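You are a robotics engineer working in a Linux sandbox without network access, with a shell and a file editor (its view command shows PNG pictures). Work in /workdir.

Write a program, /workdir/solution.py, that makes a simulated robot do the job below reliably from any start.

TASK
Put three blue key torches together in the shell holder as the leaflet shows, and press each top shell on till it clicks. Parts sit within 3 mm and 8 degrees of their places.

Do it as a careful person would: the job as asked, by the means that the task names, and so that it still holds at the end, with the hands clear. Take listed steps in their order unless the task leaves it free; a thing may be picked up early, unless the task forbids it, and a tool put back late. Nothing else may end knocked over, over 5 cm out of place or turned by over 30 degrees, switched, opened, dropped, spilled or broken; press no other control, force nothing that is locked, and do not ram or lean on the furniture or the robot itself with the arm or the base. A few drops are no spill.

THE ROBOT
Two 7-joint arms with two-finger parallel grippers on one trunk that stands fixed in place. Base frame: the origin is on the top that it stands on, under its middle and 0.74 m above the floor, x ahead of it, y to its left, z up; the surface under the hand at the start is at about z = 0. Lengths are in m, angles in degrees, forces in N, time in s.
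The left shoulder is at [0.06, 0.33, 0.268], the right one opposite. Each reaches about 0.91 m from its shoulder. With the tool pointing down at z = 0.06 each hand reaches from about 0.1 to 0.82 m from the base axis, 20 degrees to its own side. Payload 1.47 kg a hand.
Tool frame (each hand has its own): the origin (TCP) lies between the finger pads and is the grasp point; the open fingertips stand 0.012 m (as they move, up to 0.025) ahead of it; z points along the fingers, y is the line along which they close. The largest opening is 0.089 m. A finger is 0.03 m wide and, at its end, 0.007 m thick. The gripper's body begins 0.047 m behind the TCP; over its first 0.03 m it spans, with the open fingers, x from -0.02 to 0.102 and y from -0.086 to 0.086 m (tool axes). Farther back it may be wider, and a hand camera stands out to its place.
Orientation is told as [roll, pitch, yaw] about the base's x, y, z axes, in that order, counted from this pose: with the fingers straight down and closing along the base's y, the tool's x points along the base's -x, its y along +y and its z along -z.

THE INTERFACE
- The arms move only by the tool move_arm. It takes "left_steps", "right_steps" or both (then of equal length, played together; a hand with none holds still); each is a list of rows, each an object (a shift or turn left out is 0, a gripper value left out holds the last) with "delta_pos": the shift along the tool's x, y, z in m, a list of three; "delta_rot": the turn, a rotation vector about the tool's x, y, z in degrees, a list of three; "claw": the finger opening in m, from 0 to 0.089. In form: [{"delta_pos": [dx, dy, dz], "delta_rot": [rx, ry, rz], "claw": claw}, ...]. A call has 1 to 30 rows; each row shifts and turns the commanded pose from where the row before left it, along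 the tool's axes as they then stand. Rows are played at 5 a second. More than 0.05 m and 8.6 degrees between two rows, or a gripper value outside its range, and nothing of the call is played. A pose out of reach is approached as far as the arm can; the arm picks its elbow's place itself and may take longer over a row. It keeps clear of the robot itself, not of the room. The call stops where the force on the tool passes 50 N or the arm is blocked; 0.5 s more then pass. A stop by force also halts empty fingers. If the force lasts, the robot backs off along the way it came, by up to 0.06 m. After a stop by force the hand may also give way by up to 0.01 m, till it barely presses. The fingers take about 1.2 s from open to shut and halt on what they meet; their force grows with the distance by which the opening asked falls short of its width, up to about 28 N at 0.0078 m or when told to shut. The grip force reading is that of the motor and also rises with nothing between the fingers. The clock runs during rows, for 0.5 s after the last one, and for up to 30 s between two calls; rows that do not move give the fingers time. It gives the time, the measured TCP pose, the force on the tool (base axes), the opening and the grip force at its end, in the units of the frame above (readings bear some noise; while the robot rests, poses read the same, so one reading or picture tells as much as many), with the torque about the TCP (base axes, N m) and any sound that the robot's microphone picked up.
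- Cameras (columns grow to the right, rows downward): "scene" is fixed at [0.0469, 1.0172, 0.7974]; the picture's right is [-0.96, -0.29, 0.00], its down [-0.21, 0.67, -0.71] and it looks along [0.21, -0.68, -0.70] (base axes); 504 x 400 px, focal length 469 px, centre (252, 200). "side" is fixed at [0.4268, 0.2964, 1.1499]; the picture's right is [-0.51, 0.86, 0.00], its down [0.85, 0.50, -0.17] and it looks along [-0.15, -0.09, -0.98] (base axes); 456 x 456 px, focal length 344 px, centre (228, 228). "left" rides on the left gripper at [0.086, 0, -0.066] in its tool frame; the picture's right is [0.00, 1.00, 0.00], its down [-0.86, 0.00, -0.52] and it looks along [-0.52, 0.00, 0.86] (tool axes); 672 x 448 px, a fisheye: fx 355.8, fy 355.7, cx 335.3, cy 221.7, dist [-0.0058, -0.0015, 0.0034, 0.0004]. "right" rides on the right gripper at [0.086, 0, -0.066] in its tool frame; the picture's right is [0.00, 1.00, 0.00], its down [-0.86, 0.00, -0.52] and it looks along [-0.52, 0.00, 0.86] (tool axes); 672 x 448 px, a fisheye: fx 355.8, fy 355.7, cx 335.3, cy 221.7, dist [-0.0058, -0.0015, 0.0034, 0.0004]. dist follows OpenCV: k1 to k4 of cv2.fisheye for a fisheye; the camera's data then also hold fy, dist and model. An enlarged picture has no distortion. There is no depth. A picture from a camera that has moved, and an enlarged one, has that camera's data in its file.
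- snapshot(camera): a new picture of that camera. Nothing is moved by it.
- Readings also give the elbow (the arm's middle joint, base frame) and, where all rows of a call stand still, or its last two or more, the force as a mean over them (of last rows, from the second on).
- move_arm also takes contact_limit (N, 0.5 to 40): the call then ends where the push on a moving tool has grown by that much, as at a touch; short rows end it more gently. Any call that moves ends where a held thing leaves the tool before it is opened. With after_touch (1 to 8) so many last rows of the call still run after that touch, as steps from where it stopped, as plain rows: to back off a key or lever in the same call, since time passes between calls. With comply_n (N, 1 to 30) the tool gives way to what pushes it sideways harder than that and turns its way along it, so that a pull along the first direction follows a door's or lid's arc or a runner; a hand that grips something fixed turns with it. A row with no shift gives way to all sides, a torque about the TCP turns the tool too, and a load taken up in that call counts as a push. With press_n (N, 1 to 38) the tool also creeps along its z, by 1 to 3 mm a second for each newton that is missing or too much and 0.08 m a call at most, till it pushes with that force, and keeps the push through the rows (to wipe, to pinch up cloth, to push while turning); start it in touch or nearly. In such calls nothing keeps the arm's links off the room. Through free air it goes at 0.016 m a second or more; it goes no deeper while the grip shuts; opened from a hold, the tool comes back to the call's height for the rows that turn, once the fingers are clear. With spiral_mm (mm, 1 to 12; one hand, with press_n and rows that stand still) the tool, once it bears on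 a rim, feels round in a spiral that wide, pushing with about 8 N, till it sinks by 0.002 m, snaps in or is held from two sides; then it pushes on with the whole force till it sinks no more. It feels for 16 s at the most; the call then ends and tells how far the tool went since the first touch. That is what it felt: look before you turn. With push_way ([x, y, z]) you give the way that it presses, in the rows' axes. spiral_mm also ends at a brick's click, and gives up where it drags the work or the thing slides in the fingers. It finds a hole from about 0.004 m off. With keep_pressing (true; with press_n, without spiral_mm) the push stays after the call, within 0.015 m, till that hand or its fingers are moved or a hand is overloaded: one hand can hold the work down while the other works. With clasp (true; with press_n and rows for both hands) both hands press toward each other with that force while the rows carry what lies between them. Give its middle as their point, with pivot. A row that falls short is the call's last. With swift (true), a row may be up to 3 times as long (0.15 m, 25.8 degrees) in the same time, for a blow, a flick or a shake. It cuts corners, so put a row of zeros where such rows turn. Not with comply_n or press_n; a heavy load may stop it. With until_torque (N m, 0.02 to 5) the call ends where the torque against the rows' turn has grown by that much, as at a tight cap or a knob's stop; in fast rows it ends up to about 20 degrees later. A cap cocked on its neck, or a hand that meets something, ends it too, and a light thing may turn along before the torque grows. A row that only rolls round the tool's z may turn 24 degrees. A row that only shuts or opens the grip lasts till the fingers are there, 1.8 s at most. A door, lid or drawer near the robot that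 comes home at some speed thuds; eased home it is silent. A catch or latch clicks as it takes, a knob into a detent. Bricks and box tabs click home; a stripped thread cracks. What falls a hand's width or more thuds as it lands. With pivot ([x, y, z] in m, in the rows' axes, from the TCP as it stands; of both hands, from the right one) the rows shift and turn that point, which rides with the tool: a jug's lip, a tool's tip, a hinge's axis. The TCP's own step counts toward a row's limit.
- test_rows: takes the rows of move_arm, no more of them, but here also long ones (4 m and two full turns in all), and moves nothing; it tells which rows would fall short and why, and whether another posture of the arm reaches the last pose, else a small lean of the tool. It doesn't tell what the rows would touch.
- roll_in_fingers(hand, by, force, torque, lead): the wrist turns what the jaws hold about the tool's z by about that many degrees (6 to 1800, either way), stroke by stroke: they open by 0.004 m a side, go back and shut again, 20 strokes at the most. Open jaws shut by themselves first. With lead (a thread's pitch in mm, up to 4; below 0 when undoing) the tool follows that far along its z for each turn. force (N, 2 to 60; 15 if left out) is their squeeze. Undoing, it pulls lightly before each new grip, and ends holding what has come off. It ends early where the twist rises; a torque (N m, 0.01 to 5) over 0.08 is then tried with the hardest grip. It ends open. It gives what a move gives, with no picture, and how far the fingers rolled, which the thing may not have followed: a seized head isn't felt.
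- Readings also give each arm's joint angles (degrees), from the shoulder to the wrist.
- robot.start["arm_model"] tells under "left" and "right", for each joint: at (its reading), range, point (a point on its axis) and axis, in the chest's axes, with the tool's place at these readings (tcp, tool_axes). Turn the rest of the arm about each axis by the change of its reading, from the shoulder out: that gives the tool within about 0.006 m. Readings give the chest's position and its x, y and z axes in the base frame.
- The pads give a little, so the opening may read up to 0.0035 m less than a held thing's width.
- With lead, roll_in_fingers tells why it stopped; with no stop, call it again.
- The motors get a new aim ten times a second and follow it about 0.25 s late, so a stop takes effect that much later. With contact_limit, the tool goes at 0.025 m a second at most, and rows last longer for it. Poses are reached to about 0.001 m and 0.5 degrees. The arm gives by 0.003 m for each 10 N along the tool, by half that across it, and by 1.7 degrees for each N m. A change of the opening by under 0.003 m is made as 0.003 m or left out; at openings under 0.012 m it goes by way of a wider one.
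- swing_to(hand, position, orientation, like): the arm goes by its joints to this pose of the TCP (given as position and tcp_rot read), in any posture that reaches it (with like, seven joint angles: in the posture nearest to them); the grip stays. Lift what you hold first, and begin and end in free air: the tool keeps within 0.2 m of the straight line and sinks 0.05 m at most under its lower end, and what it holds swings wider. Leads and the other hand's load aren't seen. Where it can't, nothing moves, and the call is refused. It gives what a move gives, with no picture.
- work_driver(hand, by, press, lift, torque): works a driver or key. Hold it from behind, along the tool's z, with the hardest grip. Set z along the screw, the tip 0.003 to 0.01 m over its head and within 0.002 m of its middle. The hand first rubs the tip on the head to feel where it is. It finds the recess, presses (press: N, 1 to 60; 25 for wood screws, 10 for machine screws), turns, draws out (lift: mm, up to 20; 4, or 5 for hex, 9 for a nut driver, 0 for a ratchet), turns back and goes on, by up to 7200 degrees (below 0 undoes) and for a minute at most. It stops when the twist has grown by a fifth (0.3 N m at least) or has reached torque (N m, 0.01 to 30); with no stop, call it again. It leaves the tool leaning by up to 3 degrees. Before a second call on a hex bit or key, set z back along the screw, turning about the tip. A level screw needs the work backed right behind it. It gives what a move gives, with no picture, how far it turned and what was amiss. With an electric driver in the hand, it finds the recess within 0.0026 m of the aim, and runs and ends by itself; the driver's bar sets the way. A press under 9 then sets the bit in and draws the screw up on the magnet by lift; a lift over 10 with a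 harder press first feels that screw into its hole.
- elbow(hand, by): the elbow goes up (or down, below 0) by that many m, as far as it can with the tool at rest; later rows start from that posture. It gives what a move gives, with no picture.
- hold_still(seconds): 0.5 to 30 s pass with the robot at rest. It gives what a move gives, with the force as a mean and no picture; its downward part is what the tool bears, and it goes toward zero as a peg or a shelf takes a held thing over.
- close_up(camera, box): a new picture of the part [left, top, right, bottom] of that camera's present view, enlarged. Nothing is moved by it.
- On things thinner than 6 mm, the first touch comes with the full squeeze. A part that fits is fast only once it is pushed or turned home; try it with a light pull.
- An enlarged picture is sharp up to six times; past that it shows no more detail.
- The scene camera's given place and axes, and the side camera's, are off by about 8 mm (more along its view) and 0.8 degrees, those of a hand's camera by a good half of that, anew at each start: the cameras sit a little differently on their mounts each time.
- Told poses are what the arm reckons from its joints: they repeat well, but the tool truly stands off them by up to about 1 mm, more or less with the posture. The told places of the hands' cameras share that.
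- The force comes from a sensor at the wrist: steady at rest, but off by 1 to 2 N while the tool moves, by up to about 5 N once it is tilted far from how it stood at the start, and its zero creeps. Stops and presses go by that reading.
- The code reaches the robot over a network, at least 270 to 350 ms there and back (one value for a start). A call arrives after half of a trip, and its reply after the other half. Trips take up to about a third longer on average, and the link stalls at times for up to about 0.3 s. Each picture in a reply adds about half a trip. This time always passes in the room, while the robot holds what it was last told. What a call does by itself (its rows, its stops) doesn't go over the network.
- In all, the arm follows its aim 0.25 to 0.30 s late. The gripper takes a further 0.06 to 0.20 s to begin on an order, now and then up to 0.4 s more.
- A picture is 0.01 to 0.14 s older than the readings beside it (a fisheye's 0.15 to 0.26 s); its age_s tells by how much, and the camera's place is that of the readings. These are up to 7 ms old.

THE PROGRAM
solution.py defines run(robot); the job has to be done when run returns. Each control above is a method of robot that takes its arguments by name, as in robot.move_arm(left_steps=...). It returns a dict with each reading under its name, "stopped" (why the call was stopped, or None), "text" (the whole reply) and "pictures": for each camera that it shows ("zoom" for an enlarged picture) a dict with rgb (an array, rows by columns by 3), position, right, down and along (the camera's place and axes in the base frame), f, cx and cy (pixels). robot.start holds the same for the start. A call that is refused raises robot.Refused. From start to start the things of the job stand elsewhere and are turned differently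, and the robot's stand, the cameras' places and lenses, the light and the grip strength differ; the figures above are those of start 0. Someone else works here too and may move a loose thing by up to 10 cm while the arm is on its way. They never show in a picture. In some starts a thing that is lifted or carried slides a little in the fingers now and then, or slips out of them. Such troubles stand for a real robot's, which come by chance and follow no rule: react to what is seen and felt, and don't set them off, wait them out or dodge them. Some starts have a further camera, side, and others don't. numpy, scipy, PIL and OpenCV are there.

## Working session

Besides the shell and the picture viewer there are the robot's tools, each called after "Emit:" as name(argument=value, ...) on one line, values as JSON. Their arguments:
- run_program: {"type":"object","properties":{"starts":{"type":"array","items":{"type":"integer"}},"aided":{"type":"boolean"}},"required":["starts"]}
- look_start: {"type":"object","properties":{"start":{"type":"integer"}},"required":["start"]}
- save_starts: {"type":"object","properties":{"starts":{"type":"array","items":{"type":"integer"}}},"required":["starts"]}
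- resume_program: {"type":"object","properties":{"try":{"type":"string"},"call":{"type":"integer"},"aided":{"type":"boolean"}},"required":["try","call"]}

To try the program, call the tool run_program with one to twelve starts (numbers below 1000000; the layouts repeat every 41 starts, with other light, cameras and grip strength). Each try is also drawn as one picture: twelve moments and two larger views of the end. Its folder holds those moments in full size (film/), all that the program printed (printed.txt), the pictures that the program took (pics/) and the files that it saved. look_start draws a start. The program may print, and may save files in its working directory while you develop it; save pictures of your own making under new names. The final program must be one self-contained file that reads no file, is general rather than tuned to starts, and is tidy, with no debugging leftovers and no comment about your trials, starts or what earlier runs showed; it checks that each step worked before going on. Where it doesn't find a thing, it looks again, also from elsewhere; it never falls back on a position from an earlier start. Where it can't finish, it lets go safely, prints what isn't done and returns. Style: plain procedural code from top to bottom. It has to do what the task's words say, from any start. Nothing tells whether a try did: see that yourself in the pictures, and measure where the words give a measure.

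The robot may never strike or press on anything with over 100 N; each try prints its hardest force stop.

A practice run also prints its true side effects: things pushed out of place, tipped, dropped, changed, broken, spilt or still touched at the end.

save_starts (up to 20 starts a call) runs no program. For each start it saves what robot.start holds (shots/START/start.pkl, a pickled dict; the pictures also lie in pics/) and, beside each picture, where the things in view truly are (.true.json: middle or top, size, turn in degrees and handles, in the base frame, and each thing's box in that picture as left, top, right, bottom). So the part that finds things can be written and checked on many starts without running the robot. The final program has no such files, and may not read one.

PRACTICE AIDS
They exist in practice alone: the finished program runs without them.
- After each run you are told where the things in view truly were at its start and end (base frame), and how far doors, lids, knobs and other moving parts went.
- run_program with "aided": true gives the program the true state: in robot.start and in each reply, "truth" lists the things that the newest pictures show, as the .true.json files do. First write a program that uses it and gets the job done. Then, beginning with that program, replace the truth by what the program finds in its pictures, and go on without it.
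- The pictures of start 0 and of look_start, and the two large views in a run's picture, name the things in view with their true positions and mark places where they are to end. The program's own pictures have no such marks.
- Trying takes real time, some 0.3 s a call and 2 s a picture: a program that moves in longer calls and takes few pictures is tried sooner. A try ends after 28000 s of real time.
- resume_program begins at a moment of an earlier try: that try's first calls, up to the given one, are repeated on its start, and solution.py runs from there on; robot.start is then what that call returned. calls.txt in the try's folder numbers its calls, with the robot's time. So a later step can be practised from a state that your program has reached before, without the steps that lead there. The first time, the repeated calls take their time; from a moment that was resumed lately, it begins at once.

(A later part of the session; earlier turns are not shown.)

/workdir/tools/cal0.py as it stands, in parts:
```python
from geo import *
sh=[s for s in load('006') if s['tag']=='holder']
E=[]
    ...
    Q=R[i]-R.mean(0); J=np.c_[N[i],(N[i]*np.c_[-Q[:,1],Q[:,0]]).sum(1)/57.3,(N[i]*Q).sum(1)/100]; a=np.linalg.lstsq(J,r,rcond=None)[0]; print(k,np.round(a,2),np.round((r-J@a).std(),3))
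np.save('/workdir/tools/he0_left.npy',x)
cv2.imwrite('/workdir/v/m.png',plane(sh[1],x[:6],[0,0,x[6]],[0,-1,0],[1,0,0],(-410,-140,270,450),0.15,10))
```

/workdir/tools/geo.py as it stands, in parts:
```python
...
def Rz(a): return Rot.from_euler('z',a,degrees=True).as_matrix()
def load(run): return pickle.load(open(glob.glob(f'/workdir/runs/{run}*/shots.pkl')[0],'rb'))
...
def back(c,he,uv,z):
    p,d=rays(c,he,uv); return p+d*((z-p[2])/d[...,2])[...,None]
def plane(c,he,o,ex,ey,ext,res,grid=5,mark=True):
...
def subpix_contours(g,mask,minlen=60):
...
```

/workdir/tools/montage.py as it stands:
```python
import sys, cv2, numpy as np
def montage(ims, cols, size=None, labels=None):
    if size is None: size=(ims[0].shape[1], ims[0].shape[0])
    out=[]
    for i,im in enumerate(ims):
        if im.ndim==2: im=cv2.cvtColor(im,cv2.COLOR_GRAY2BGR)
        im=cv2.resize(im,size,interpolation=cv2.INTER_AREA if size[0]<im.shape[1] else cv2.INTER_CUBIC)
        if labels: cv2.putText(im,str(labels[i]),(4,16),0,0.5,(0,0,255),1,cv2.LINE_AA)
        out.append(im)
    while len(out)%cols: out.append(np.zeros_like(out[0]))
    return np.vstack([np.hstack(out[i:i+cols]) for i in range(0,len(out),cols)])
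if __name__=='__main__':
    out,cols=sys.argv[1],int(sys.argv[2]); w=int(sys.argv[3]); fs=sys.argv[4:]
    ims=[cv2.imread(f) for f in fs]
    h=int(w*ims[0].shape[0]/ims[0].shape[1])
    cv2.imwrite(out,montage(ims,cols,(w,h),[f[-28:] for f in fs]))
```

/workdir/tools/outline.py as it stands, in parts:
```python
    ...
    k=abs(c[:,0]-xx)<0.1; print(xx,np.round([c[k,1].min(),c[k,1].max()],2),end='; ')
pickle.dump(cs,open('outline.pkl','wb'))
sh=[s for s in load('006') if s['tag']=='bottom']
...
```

Emit:
run_program(starts=[0])

```text
start 0: the program ran to its end; ended at 200 s after 87 calls; force stops 0; side effects: none; picture: runs/007_start0/film.png
truly, at the start (base frame, m): bottom shell middle [0.299, 0.538, 0.01], turned 149.0 degrees; cell module middle [0.462, 0.151, 0.009], turned 101.0 degrees; lamp reflector middle [0.245, 0.347, 0.012], turned -34.0 degrees; large button middle [0.395, 0.118, 0.004], turned 59.0 degrees; swivel ring middle [0.268, 0.071, 0.013], turned 0.0 degrees; bottom shell middle [0.493, 0.687, 0.01], turned -55.0 degrees; cell module middle [0.174, 0.293, 0.009], turned 59.0 degrees; lamp reflector middle [0.161, 0.054, 0.012], turned 130.0 degrees; large button middle [0.161, 0.561, 0.004], turned 88.0 degrees; swivel ring middle [0.268, 0.015, 0.013], turned 0.0 degrees; bottom shell middle [0.421, 0.503, 0.01], turned 121.0 degrees; cell module middle [0.113, 0.612, 0.009], turned 93.0 degrees; lamp reflector middle [0.451, -0.147, 0.012], turned 31.0 degrees; large button middle [0.148, 0.477, 0.004], turned -86.0 degrees; swivel ring middle [0.268, -0.041, 0.013], turned 0.0 degrees; top shell middle [0.179, 0.201, 0.008], turned -159.0 degrees
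truly, at the end (base frame, m): bottom shell middle [0.299, 0.538, 0.01], turned 149.0 degrees; cell module middle [0.462, 0.151, 0.009], turned 101.0 degrees; lamp reflector middle [0.245, 0.347, 0.012], turned -34.0 degrees; large button middle [0.395, 0.118, 0.004], turned 59.0 degrees; swivel ring middle [0.268, 0.071, 0.013], turned 0.0 degrees; bottom shell middle [0.493, 0.687, 0.01], turned -55.0 degrees; cell module middle [0.174, 0.293, 0.009], turned 59.0 degrees; lamp reflector middle [0.161, 0.054, 0.012], turned 130.0 degrees; large button middle [0.161, 0.561, 0.004], turned 88.0 degrees; swivel ring middle [0.268, 0.015, 0.013], turned 0.0 degrees; bottom shell middle [0.421, 0.503, 0.01], turned 121.0 degrees; cell module middle [0.113, 0.612, 0.009], turned 93.0 degrees; lamp reflector middle [0.451, -0.147, 0.012], turned 31.0 degrees; large button middle [0.148, 0.477, 0.004], turned -86.0 degrees; swivel ring middle [0.268, -0.041, 0.013], turned 0.0 degrees; top shell middle [0.179, 0.201, 0.008], turned -159.0 degrees
```

```bash
cd /workdir; grep -n "stop\|[0-9][0-9]\.[0-9] *[^]]*\] \[[^]]*\] \[[^]]*\] 0" runs/007*/log.txt | awk 'length>200' | cut -c1-300; cd tools; python3 - <<'E'
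from geo import *
sh=load('007')
ims=[];lab=[]
for i,s in enumerate(sh):
    if s['tag'] in('cell','button','ring','top','refl','tray'):
        im=s['rgb'][::-1,::-1,::-1]; o=np.zeros((672,672,3),np.uint8); o[:im.shape[0],:im.shape[1]]=im; ims.append(o); lab.append(f"{i} {s['tag']}")
cv2.imwrite('../v/m.png',montage(ims,7,(285,285),lab))
E
```

```text
(no output)
```

View /workdir/v/m.png

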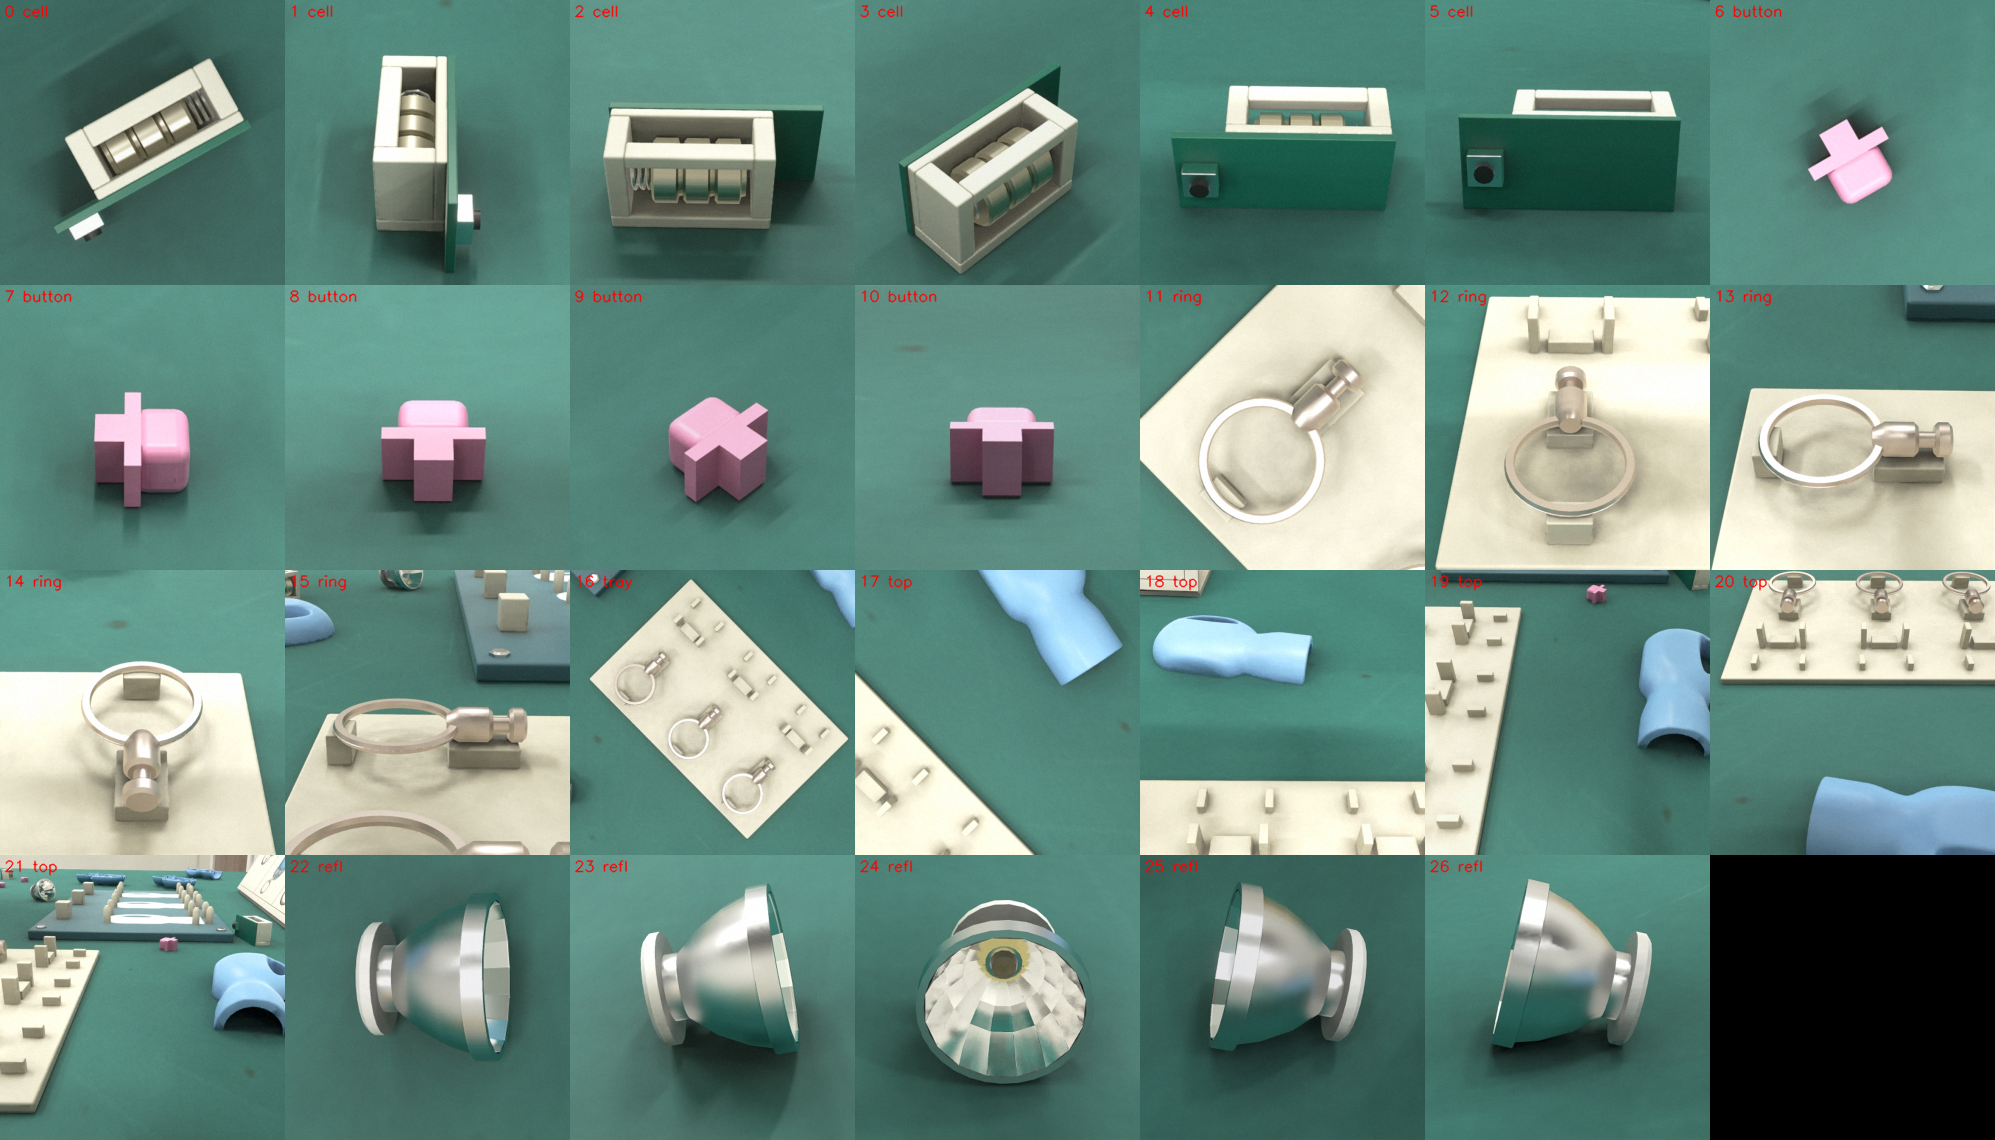

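```bash
cd /workdir/tools; sed -e "s/load('006') if s\['tag'\]=='holder'/load('007') if s['tag']=='holderR'/; s/he0_left/he0_right/; s/^cv2.imwrite.*//; s/ref=1/ref=3/" cal0.py > cal0r.py; python3 cal0r.py; python3 - <<'E'
from geo import *
he=np.load('he0_right.npy')[:6]
sh=[s for s in load('007') if s['tag']=='grip']
G=lambda s: np.array(s['read']['left_position'])*1000
ims=[plane(sh[0],he,G(sh[0])+[0,0,0],[1,0,0],[0,0,1],(-100,100,-35,165),0.3,20),
plane(sh[2],he,G(sh[2])+[0,0,0],[1,0,0],[0,0,1],(-100,100,-35,165),0.3,20),
plane(sh[4],he,G(sh[4])+[0,0,0],[1,0,0],[0,0,1],(-60,140,-35,165),0.3,20),
plane(sh[1],he,G(sh[1])+[0,-15,0],[1,0,0],[0,0,1],(-45,45,-35,55),0.135,10),
plane(sh[7],he,G(sh[7])+[0,-15,0],[1,0,0],[0,0,1],(-45,45,-35,55),0.135,10),
plane(sh[5],he,G(sh[5])+[0,-18,0],[1,0,0],[0,0,1],(-45,45,-35,55),0.135,10)]
ims=[(255*(i/255.)**0.6).astype(np.uint8) for i in ims]
cv2.imwrite('../v/m.png',montage(ims,3,(667,667)))
E
```

```text
1046 1052 1459 1518 1490 1332 [  0.601  -1.223 262.216  58.573 -15.919  87.383   6.315] [(1046, np.float64(0.218)), (1052, np.float64(0.147)), (1459, np.float64(0.096)), (1490, np.float64(0.105)), (1332, np.float64(0.09))]
0 [  0.13  -0.1  -17.4   18.7 ] 0.172
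1 [ 0.04  0.17 -7.6   9.35] 0.119
2 [ 0.   -0.06 -4.84 -4.19] 0.089
4 [-0.02  0.01 -0.02  5.28] 0.101
5 [-0.03  0.09  5.07 -6.74] 0.079
```

View /workdir/v/m.png

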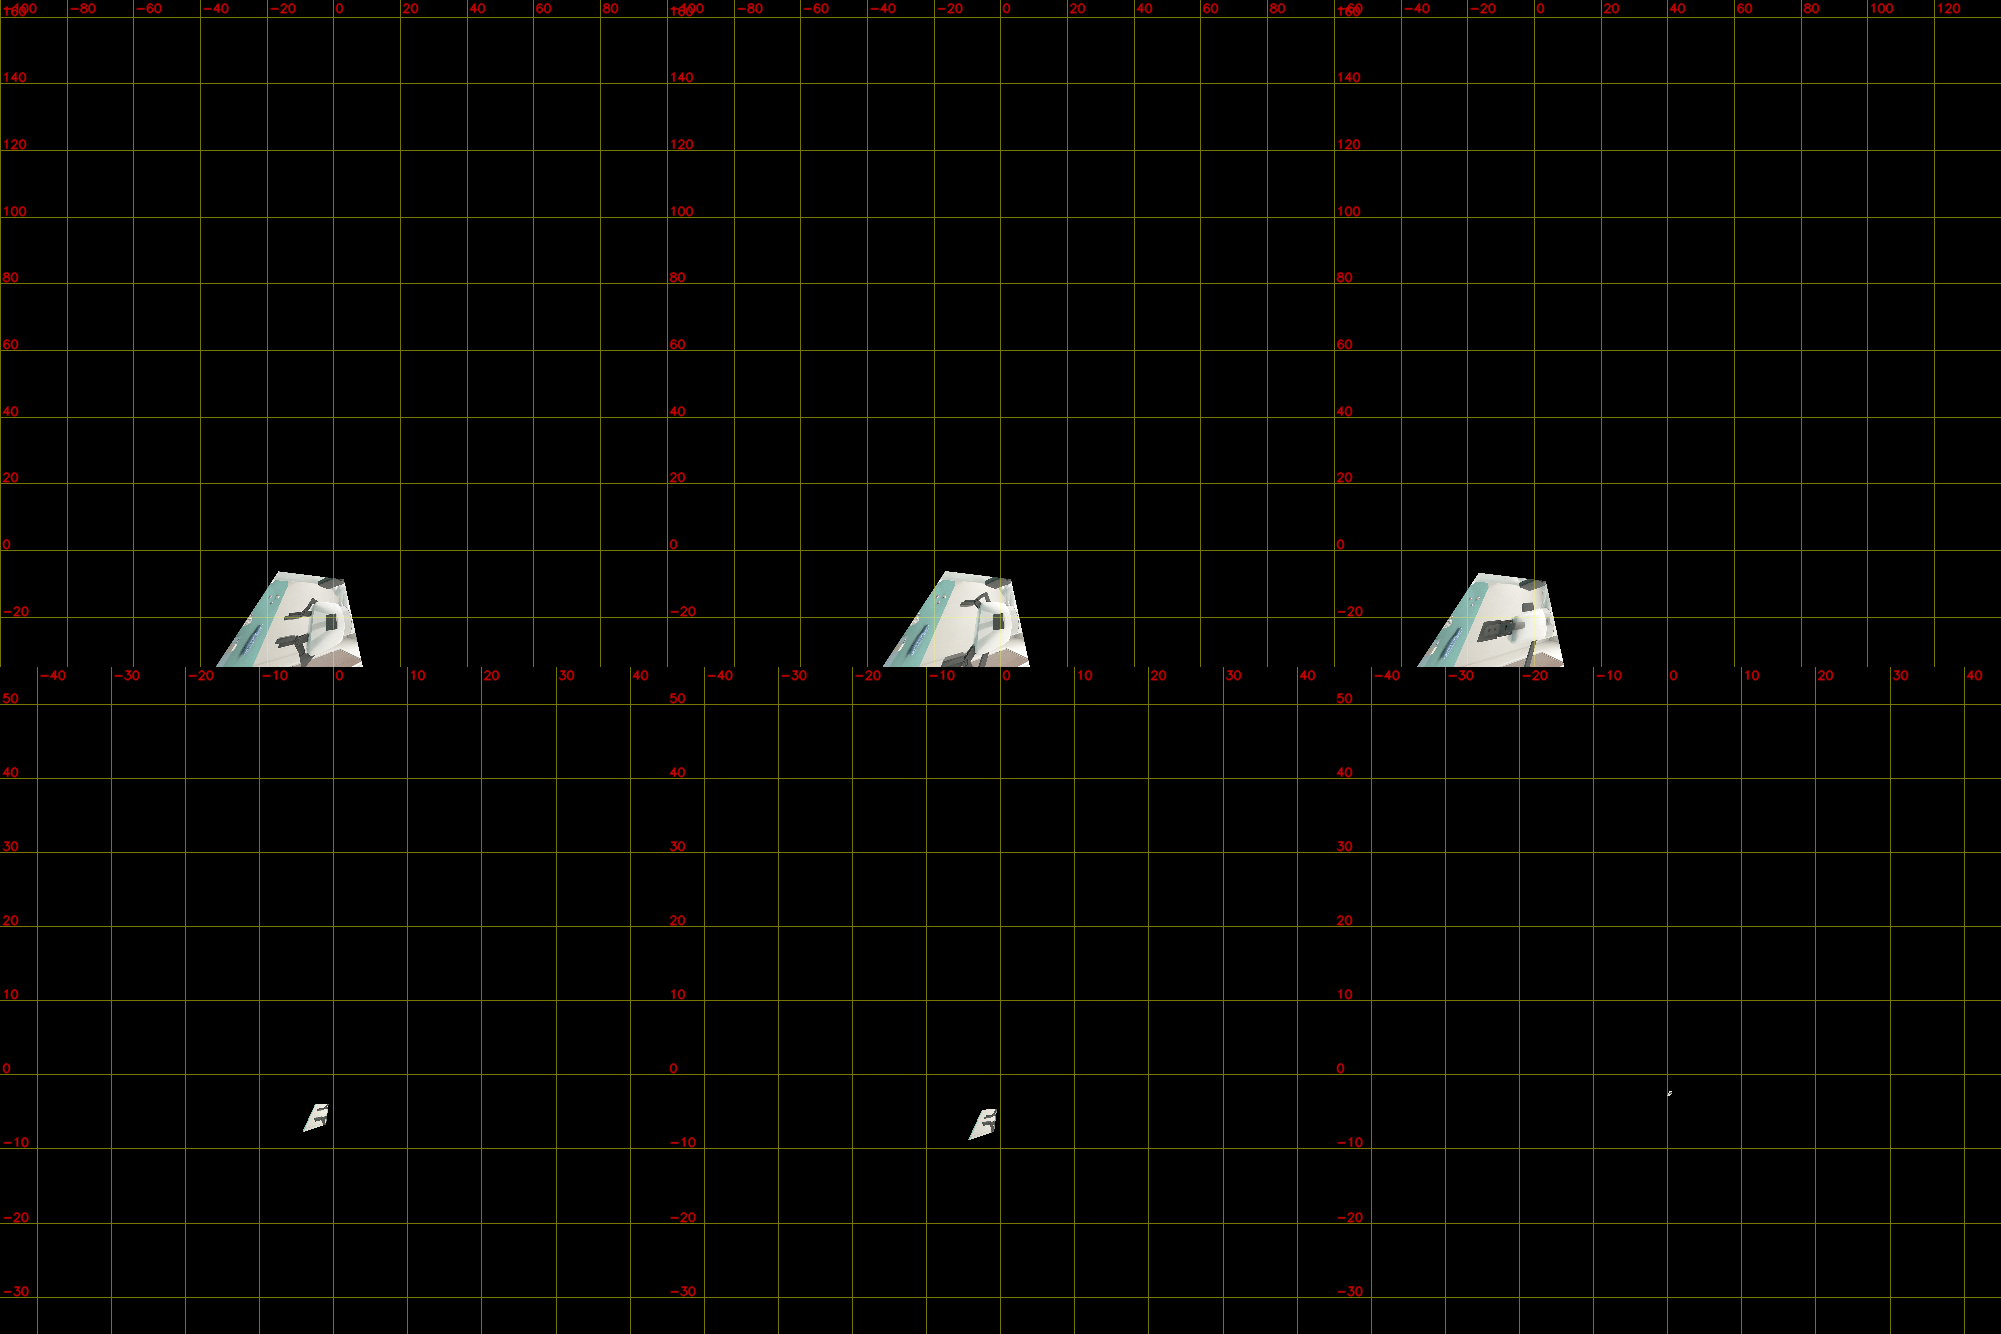

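```bash
cd /workdir/tools; cat > cal1.py <<'E'
from geo import *
cs=pickle.load(open('outline.pkl','rb'))
M=np.vstack([c+[0,0.6+80*k] for c in cs for k in (-1,0,1)])
T=cKDTree(M); _,nn=T.query(M,15); N=np.array([np.linalg.svd(M[i]-M[i].mean(0))[2][1] for i in nn])
for run,tag,name in (('006','holder','left'),('007','holderR','right')):
  sh=[s for s in load(run) if s['tag']==tag]; E=[]
  for s in sh:
    g=s['rgb'][...,0].astype(np.float32)
    yy,xx=np.mgrid[:g.shape[0],:g.shape[1]]; P=back(s,np.zeros(6),np.stack([xx,yy],-1),6)
    reg=(abs(P[...,0]-380)<62)&(abs(P[...,1]-275)<112)
    lo,hi=np.percentile(g[reg],[40,90]); m=(g>(lo+hi)/2)&reg
    m=cv2.morphologyEx(m.astype(np.uint8),cv2.MORPH_OPEN,np.ones((3,3)))
    pts=np.vstack(subpix_contours(g,m,100))
    rb=cv2.GaussianBlur(s['rgb'][...,0].astype(np.float32)-s['rgb'][...,2],(0,0),1); bad=cv2.dilate(((rb>12)|(cv2.GaussianBlur(s['rgb'][...,2],(0,0),1)<60)).astype(np.uint8),np.ones((9,9)))
    E.append(pts[bad[pts[:,1].astype(int).clip(0,g.shape[0]-1),pts[:,0].astype(int).clip(0,g.shape[1]-1)]==0])
  x=np.r_[np.zeros(6),8.,385,271,0.5]
  loc=lambda k,x:((back(sh[k],x[:6],E[k],x[6])-[x[7],x[8],0])@Rz(x[9]))[:,:2]
  for it in range(20):
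    C=[]
    for k in range(len(sh)):
        d,i=T.query(loc(k,x)); ok=d<max(0.8,12*0.8**it); C.append((k,ok,i[ok]))
    def res(x,parts=False):
        r=[((loc(k,x)[ok]-M[i])*N[i]).sum(1) for k,ok,i in C]
        return r if parts else np.concatenate(r+[x[:6]*[.2,.2,.2,1,1,1]])
    x=least_squares(res,x,loss='soft_l1',f_scale=0.3).x
  print(np.round(x,3),[(len(r),float(round(r.std(),3))) for r in res(x,True)])
  np.save(f'he0_{name}.npy',x)
E
python3 cal1.py; python3 - <<'E'
from geo import *
he=np.load('he0_right.npy')[:6]
sh=[s for s in load('007') if s['tag']=='grip']
G=lambda s: np.array(s['read']['left_position'])*1000
ims=[plane(sh[0],he,G(sh[0])+[0,0,0],[1,0,0],[0,0,1],(-100,100,-35,165),0.3,20),
plane(sh[2],he,G(sh[2])+[0,0,0],[1,0,0],[0,0,1],(-100,100,-35,165),0.3,20),
plane(sh[4],he,G(sh[4])+[0,0,0],[1,0,0],[0,0,1],(-60,140,-35,165),0.3,20),
plane(sh[1],he,G(sh[1])+[0,-15,0],[1,0,0],[0,0,1],(-45,45,-35,55),0.135,10),
plane(sh[7],he,G(sh[7])+[0,-15,0],[1,0,0],[0,0,1],(-45,45,-35,55),0.135,10),
plane(sh[5],he,G(sh[5])+[0,-18,0],[1,0,0],[0,0,1],(-45,45,-35,55),0.135,10)]
ims=[(255*(i/255.)**0.6).astype(np.uint8) for i in ims]
cv2.imwrite('../v/m.png',montage(ims,3,(667,667)))
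E
```

```text
[-2.81000e-01  3.68800e+00  4.22600e+00  1.32000e-01  1.86000e-01
 -8.77000e-01  8.14800e+00  3.84954e+02  2.70505e+02  4.20000e-01] [(1580, 0.133), (1787, 0.103), (1570, 0.26), (1447, 0.176), (1638, 0.108), (1579, 0.11), (1436, 0.143), (973, 0.109)]
[ 2.42300e+00 -2.45000e+00 -7.53100e+00  7.40000e-02 -2.37000e-01
  8.93000e-01  9.62700e+00  3.85025e+02  2.70721e+02 -6.86000e-01] [(1041, 0.08), (1045, 0.086), (1457, 0.127), (1518, 0.102), (1490, 0.226), (1329, 0.169)]
```

View /workdir/v/m.png

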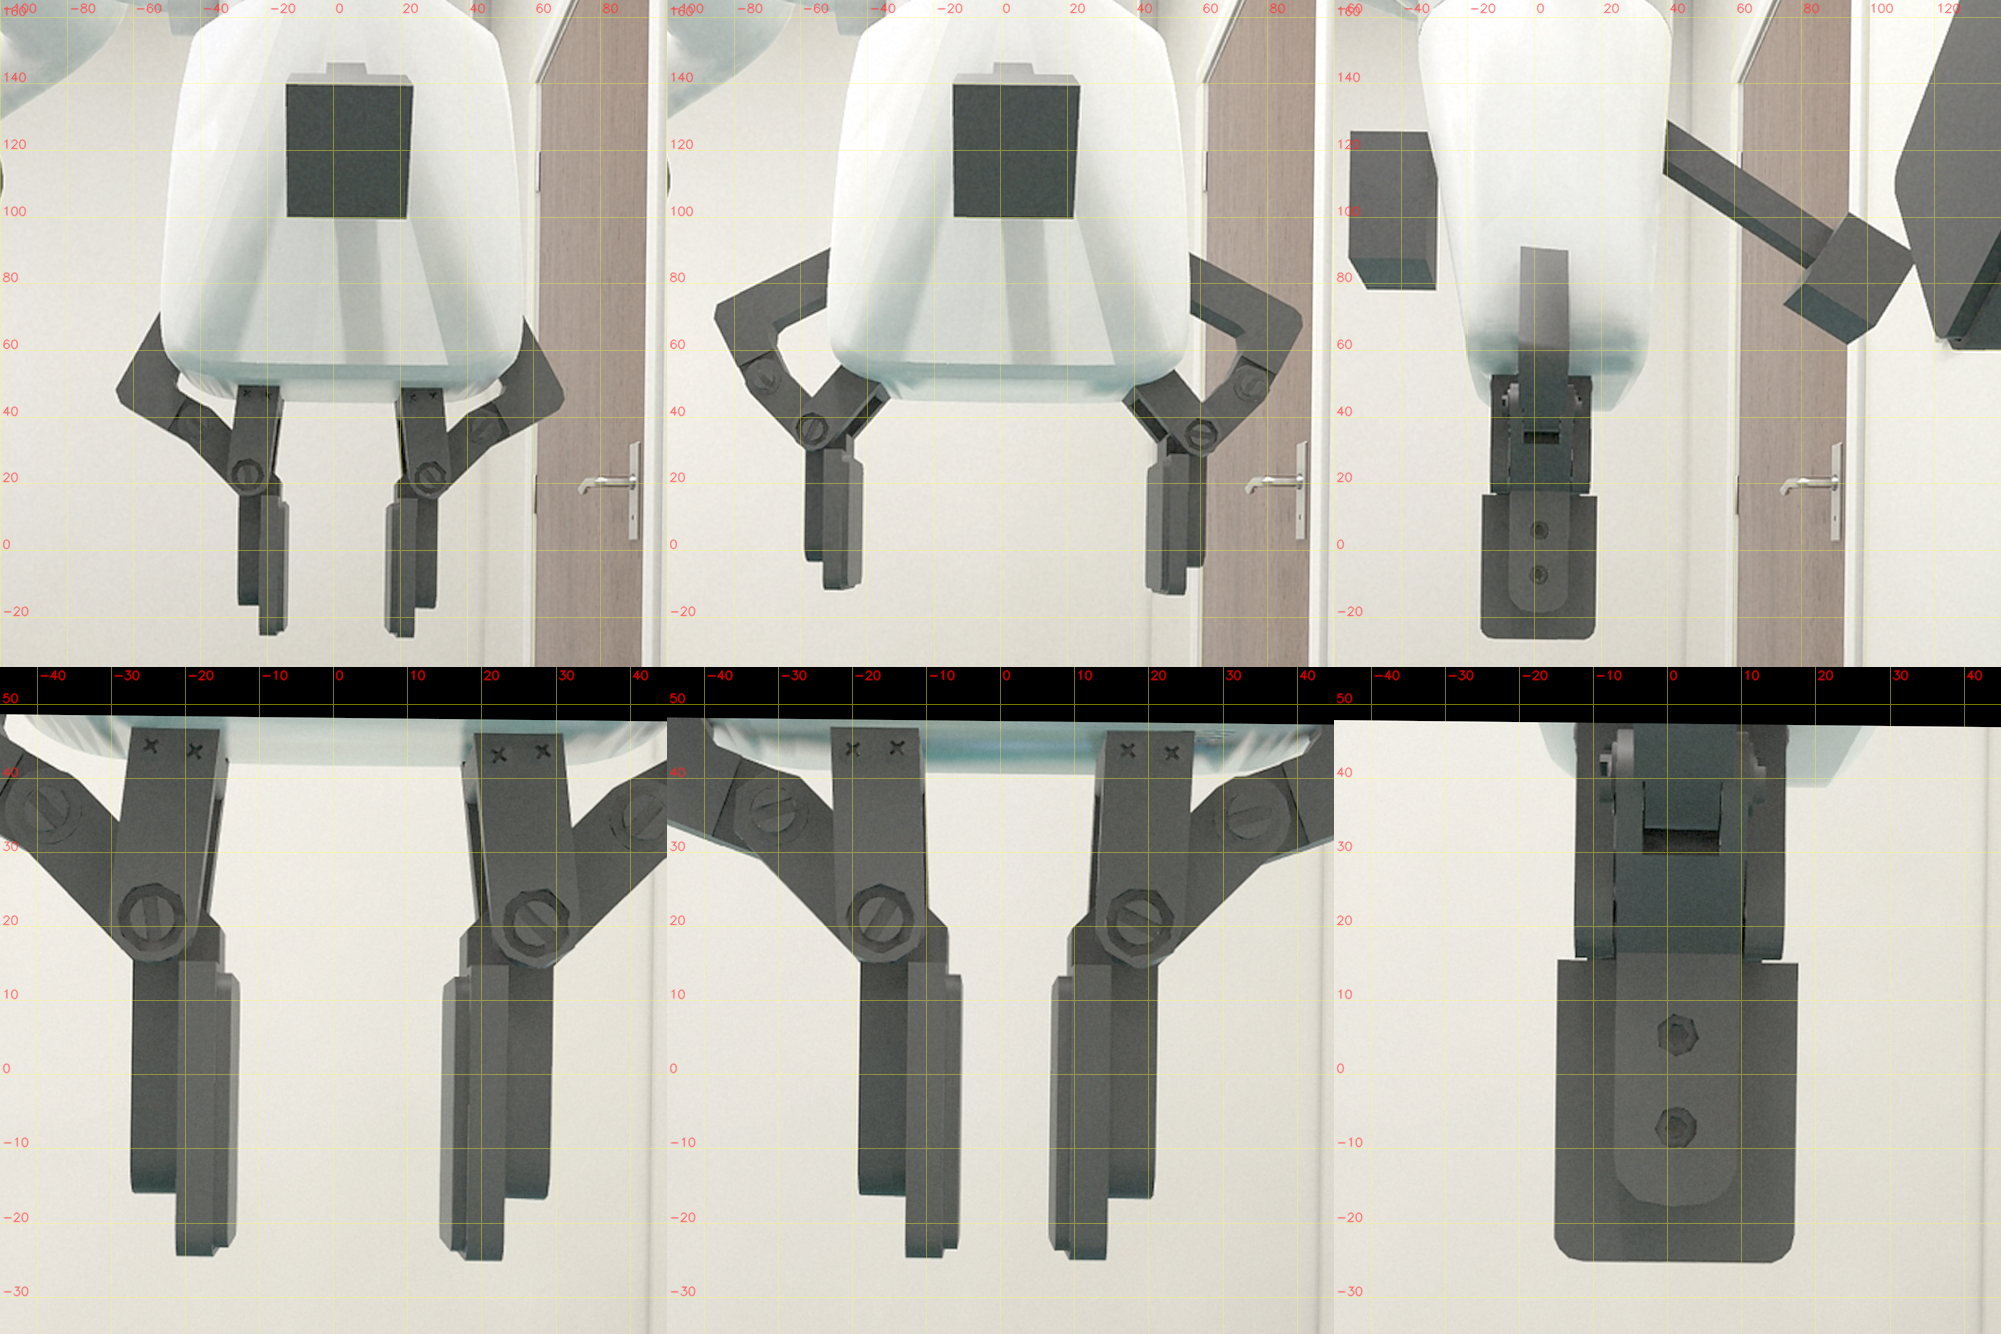

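```bash
cd /workdir/tools; python3 - <<'E'
from geo import *
he=np.load('he0_left.npy')[:6]; hr=np.load('he0_right.npy')[:6]
sh=load('007')
R=Rz(93); o=np.array([113,612,0.])
a=plane(sh[0],he,o+[0,0,18],R[:,0],R[:,1],(-23,23,-14,14),0.046,2)
b=plane(sh[5],he,o+R[:,1]*5.0,R[:,0],[0,0,1],(-23,23,-4,24),0.046,2)
R=Rz(88); o=np.array([161,561,0.])
c=plane(sh[6],he,o+[0,0,8],R[:,0],R[:,1],(-11.5,11.5,-10,10),0.046,2)
c2=plane(sh[10],he,o+R[:,1]*-2,R[:,0],[0,0,1],(-11.5,11.5,-6,14),0.046,2)
R=Rz(0); o=np.array([268,71,0.])
d=plane(sh[11],he,o+[0,0,13],R[:,0],R[:,1],(-28,28,-17,17),0.056,2)
d2=plane(sh[15],he,o,R[:,0],[0,0,1],(-28,28,-2,22),0.056,2)
R=Rz(31)@Rot.from_euler('y',-15.5,degrees=True).as_matrix(); o=np.array([451,-147,12.+1.2])
e=plane(sh[22],hr,o,R[:,0],R[:,1],(-16,16,-16,16),0.064,2)
e2=plane(sh[26],hr,o,R[:,0],R[:,2],(-16,16,-16,16),0.064,2)
def pad(im,h,w): o=np.zeros((h,w,3),np.uint8); o[:min(h,im.shape[0]),:min(w,im.shape[1])]=im[:h,:w]; return o
cv2.imwrite('../v/m.png',np.vstack([np.hstack([pad(a,610,1000),pad(d,610,1000)]),np.hstack([pad(b,520,1000),pad(d2,520,1000)]),np.hstack([pad(c,500,500),pad(c2,500,500),pad(e,500,500),pad(e2,500,500)])]))
E
```

```text
(no output)
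```

View /workdir/v/m.png

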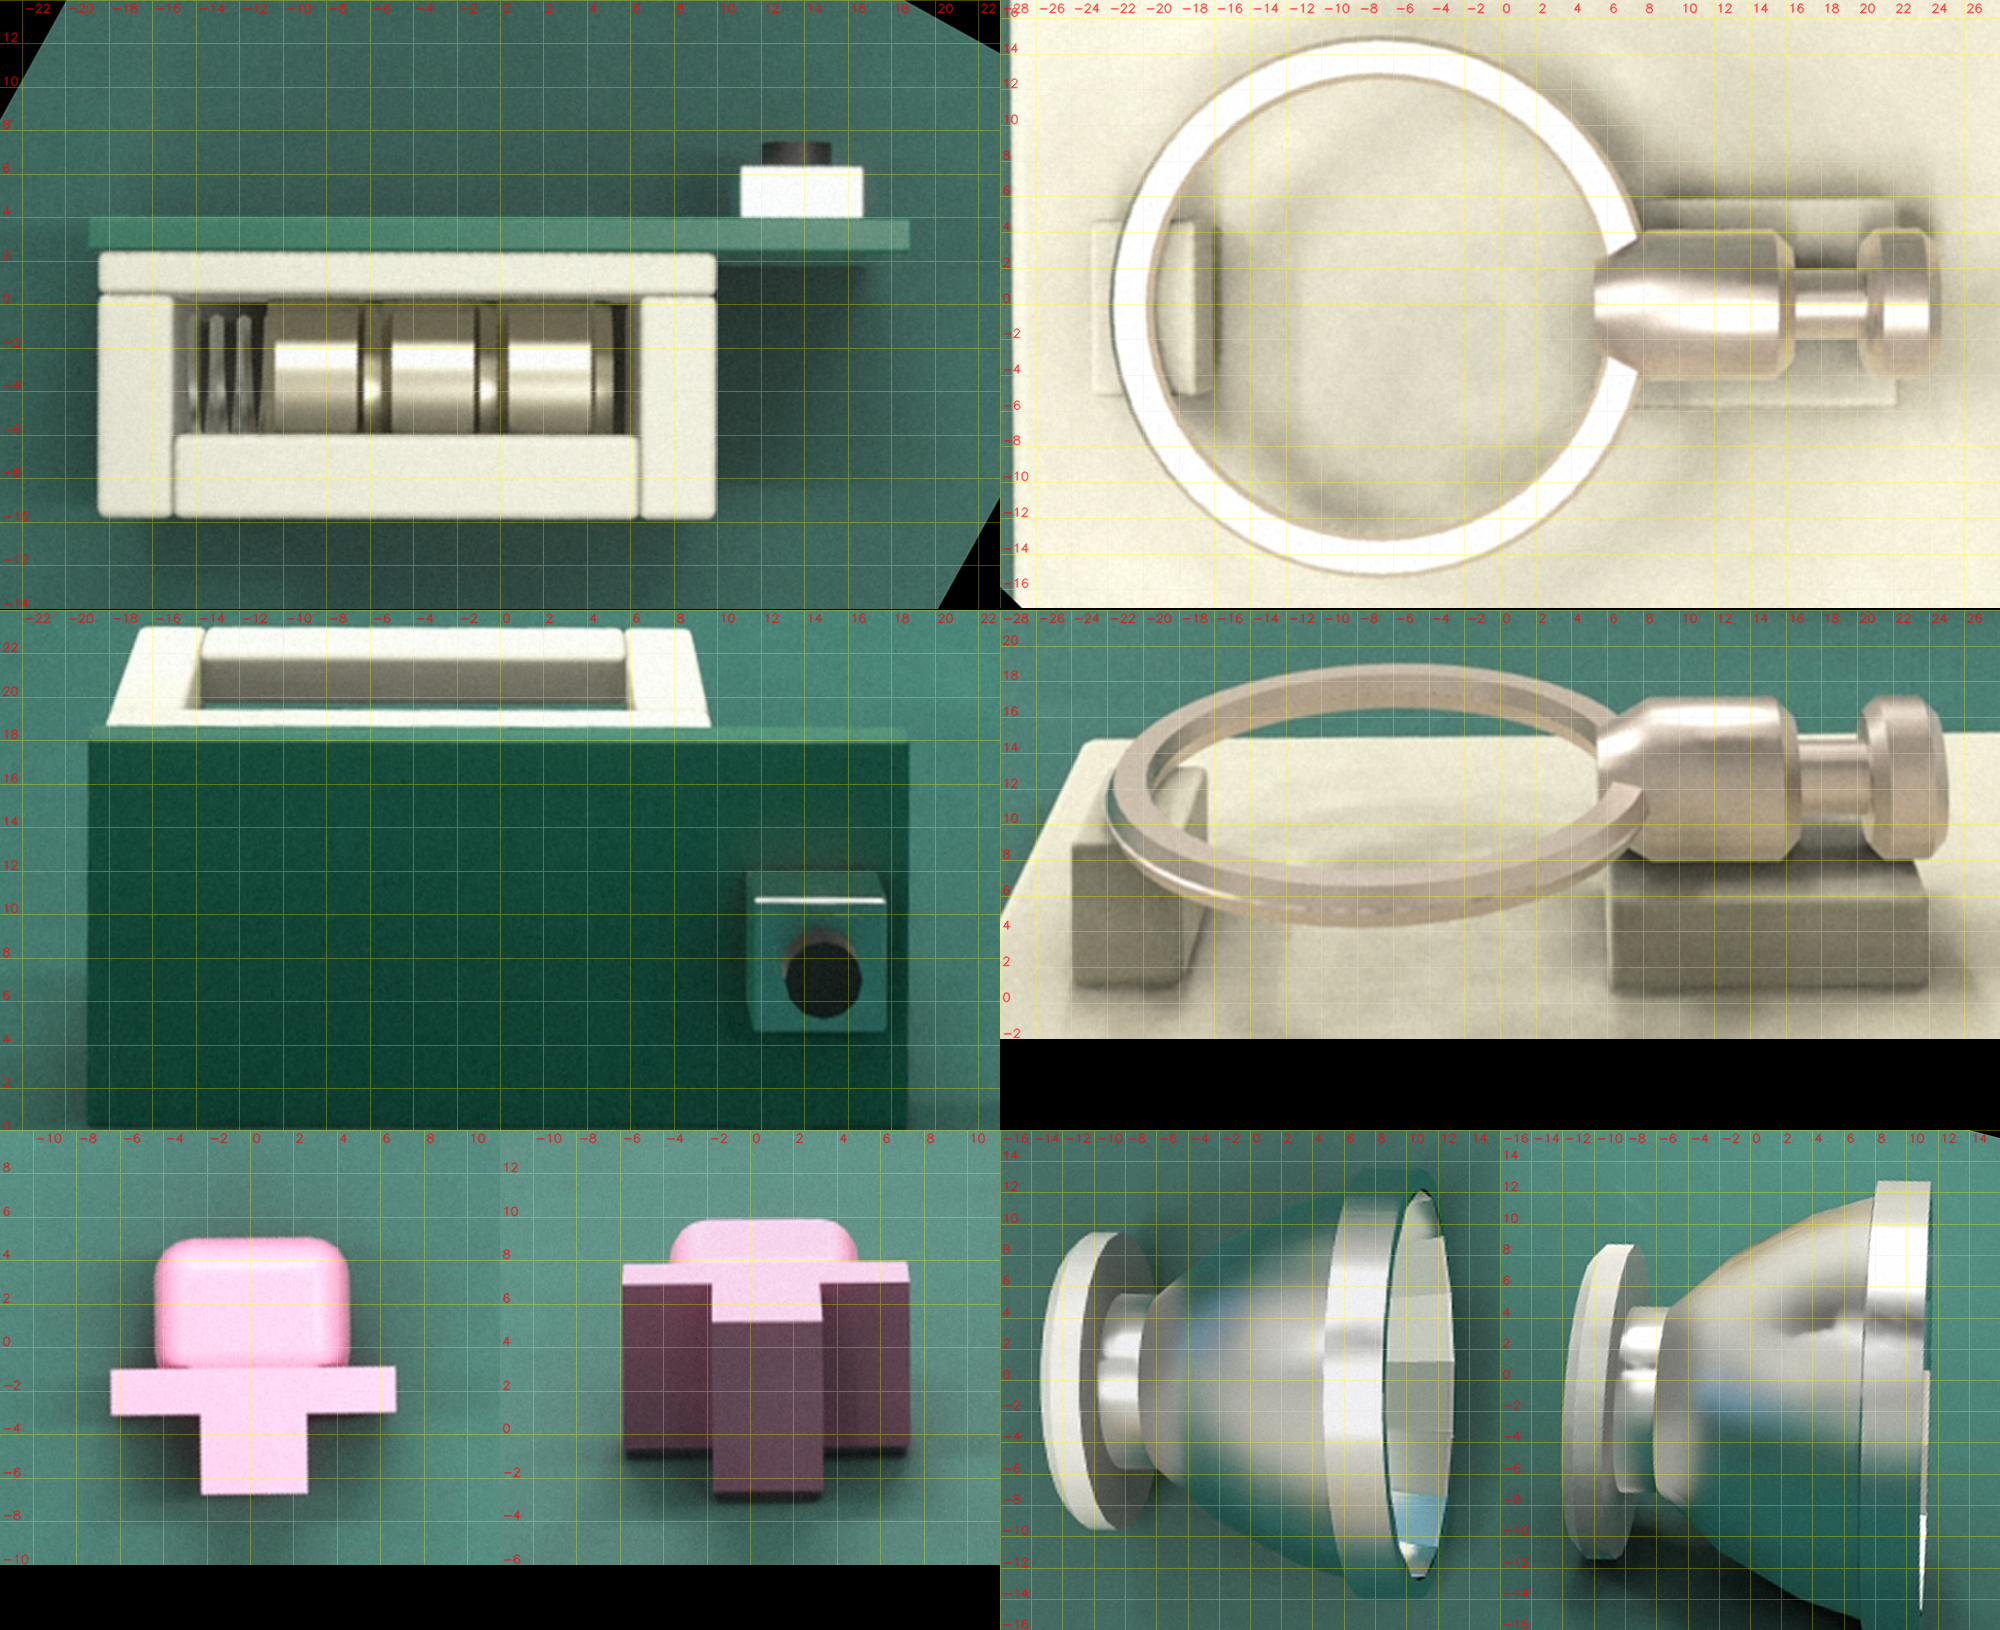

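```bash
cd /workdir/tools; python3 - <<'E'
from geo import *
sh=[s for s in load('006') if s['tag']=='bottom']
ims=[]
for i in (1,2,3,5):
    im=sh[i]['rgb'][::-1,::-1,::-1]; m=(im[...,0].astype(int)-im[...,1])>12; ys,xs=np.nonzero(cv2.morphologyEx(m.astype(np.uint8),cv2.MORPH_OPEN,np.ones((9,9))))
    print(im.shape,xs.min(),xs.max(),ys.min(),ys.max())
    ims.append(cv2.resize(im,None,fx=1.5,fy=1.5,interpolation=cv2.INTER_CUBIC))
top=np.hstack([ims[0][100:950,130:880],ims[2][100:950,130:880]]); bot=np.hstack([ims[1][220:720,:1000],ims[3][220:720,:1000]])
o=np.zeros((1350,2000,3),np.uint8); o[:850,:1500]=top; o[850:]=bot
cv2.imwrite('../v/m.png',o)
E
```

```text
(672, 672, 3) 114 506 0 600
(672, 672, 3) 39 645 234 474
(672, 672, 3) 18 477 0 635
(672, 672, 3) 37 671 89 420
```

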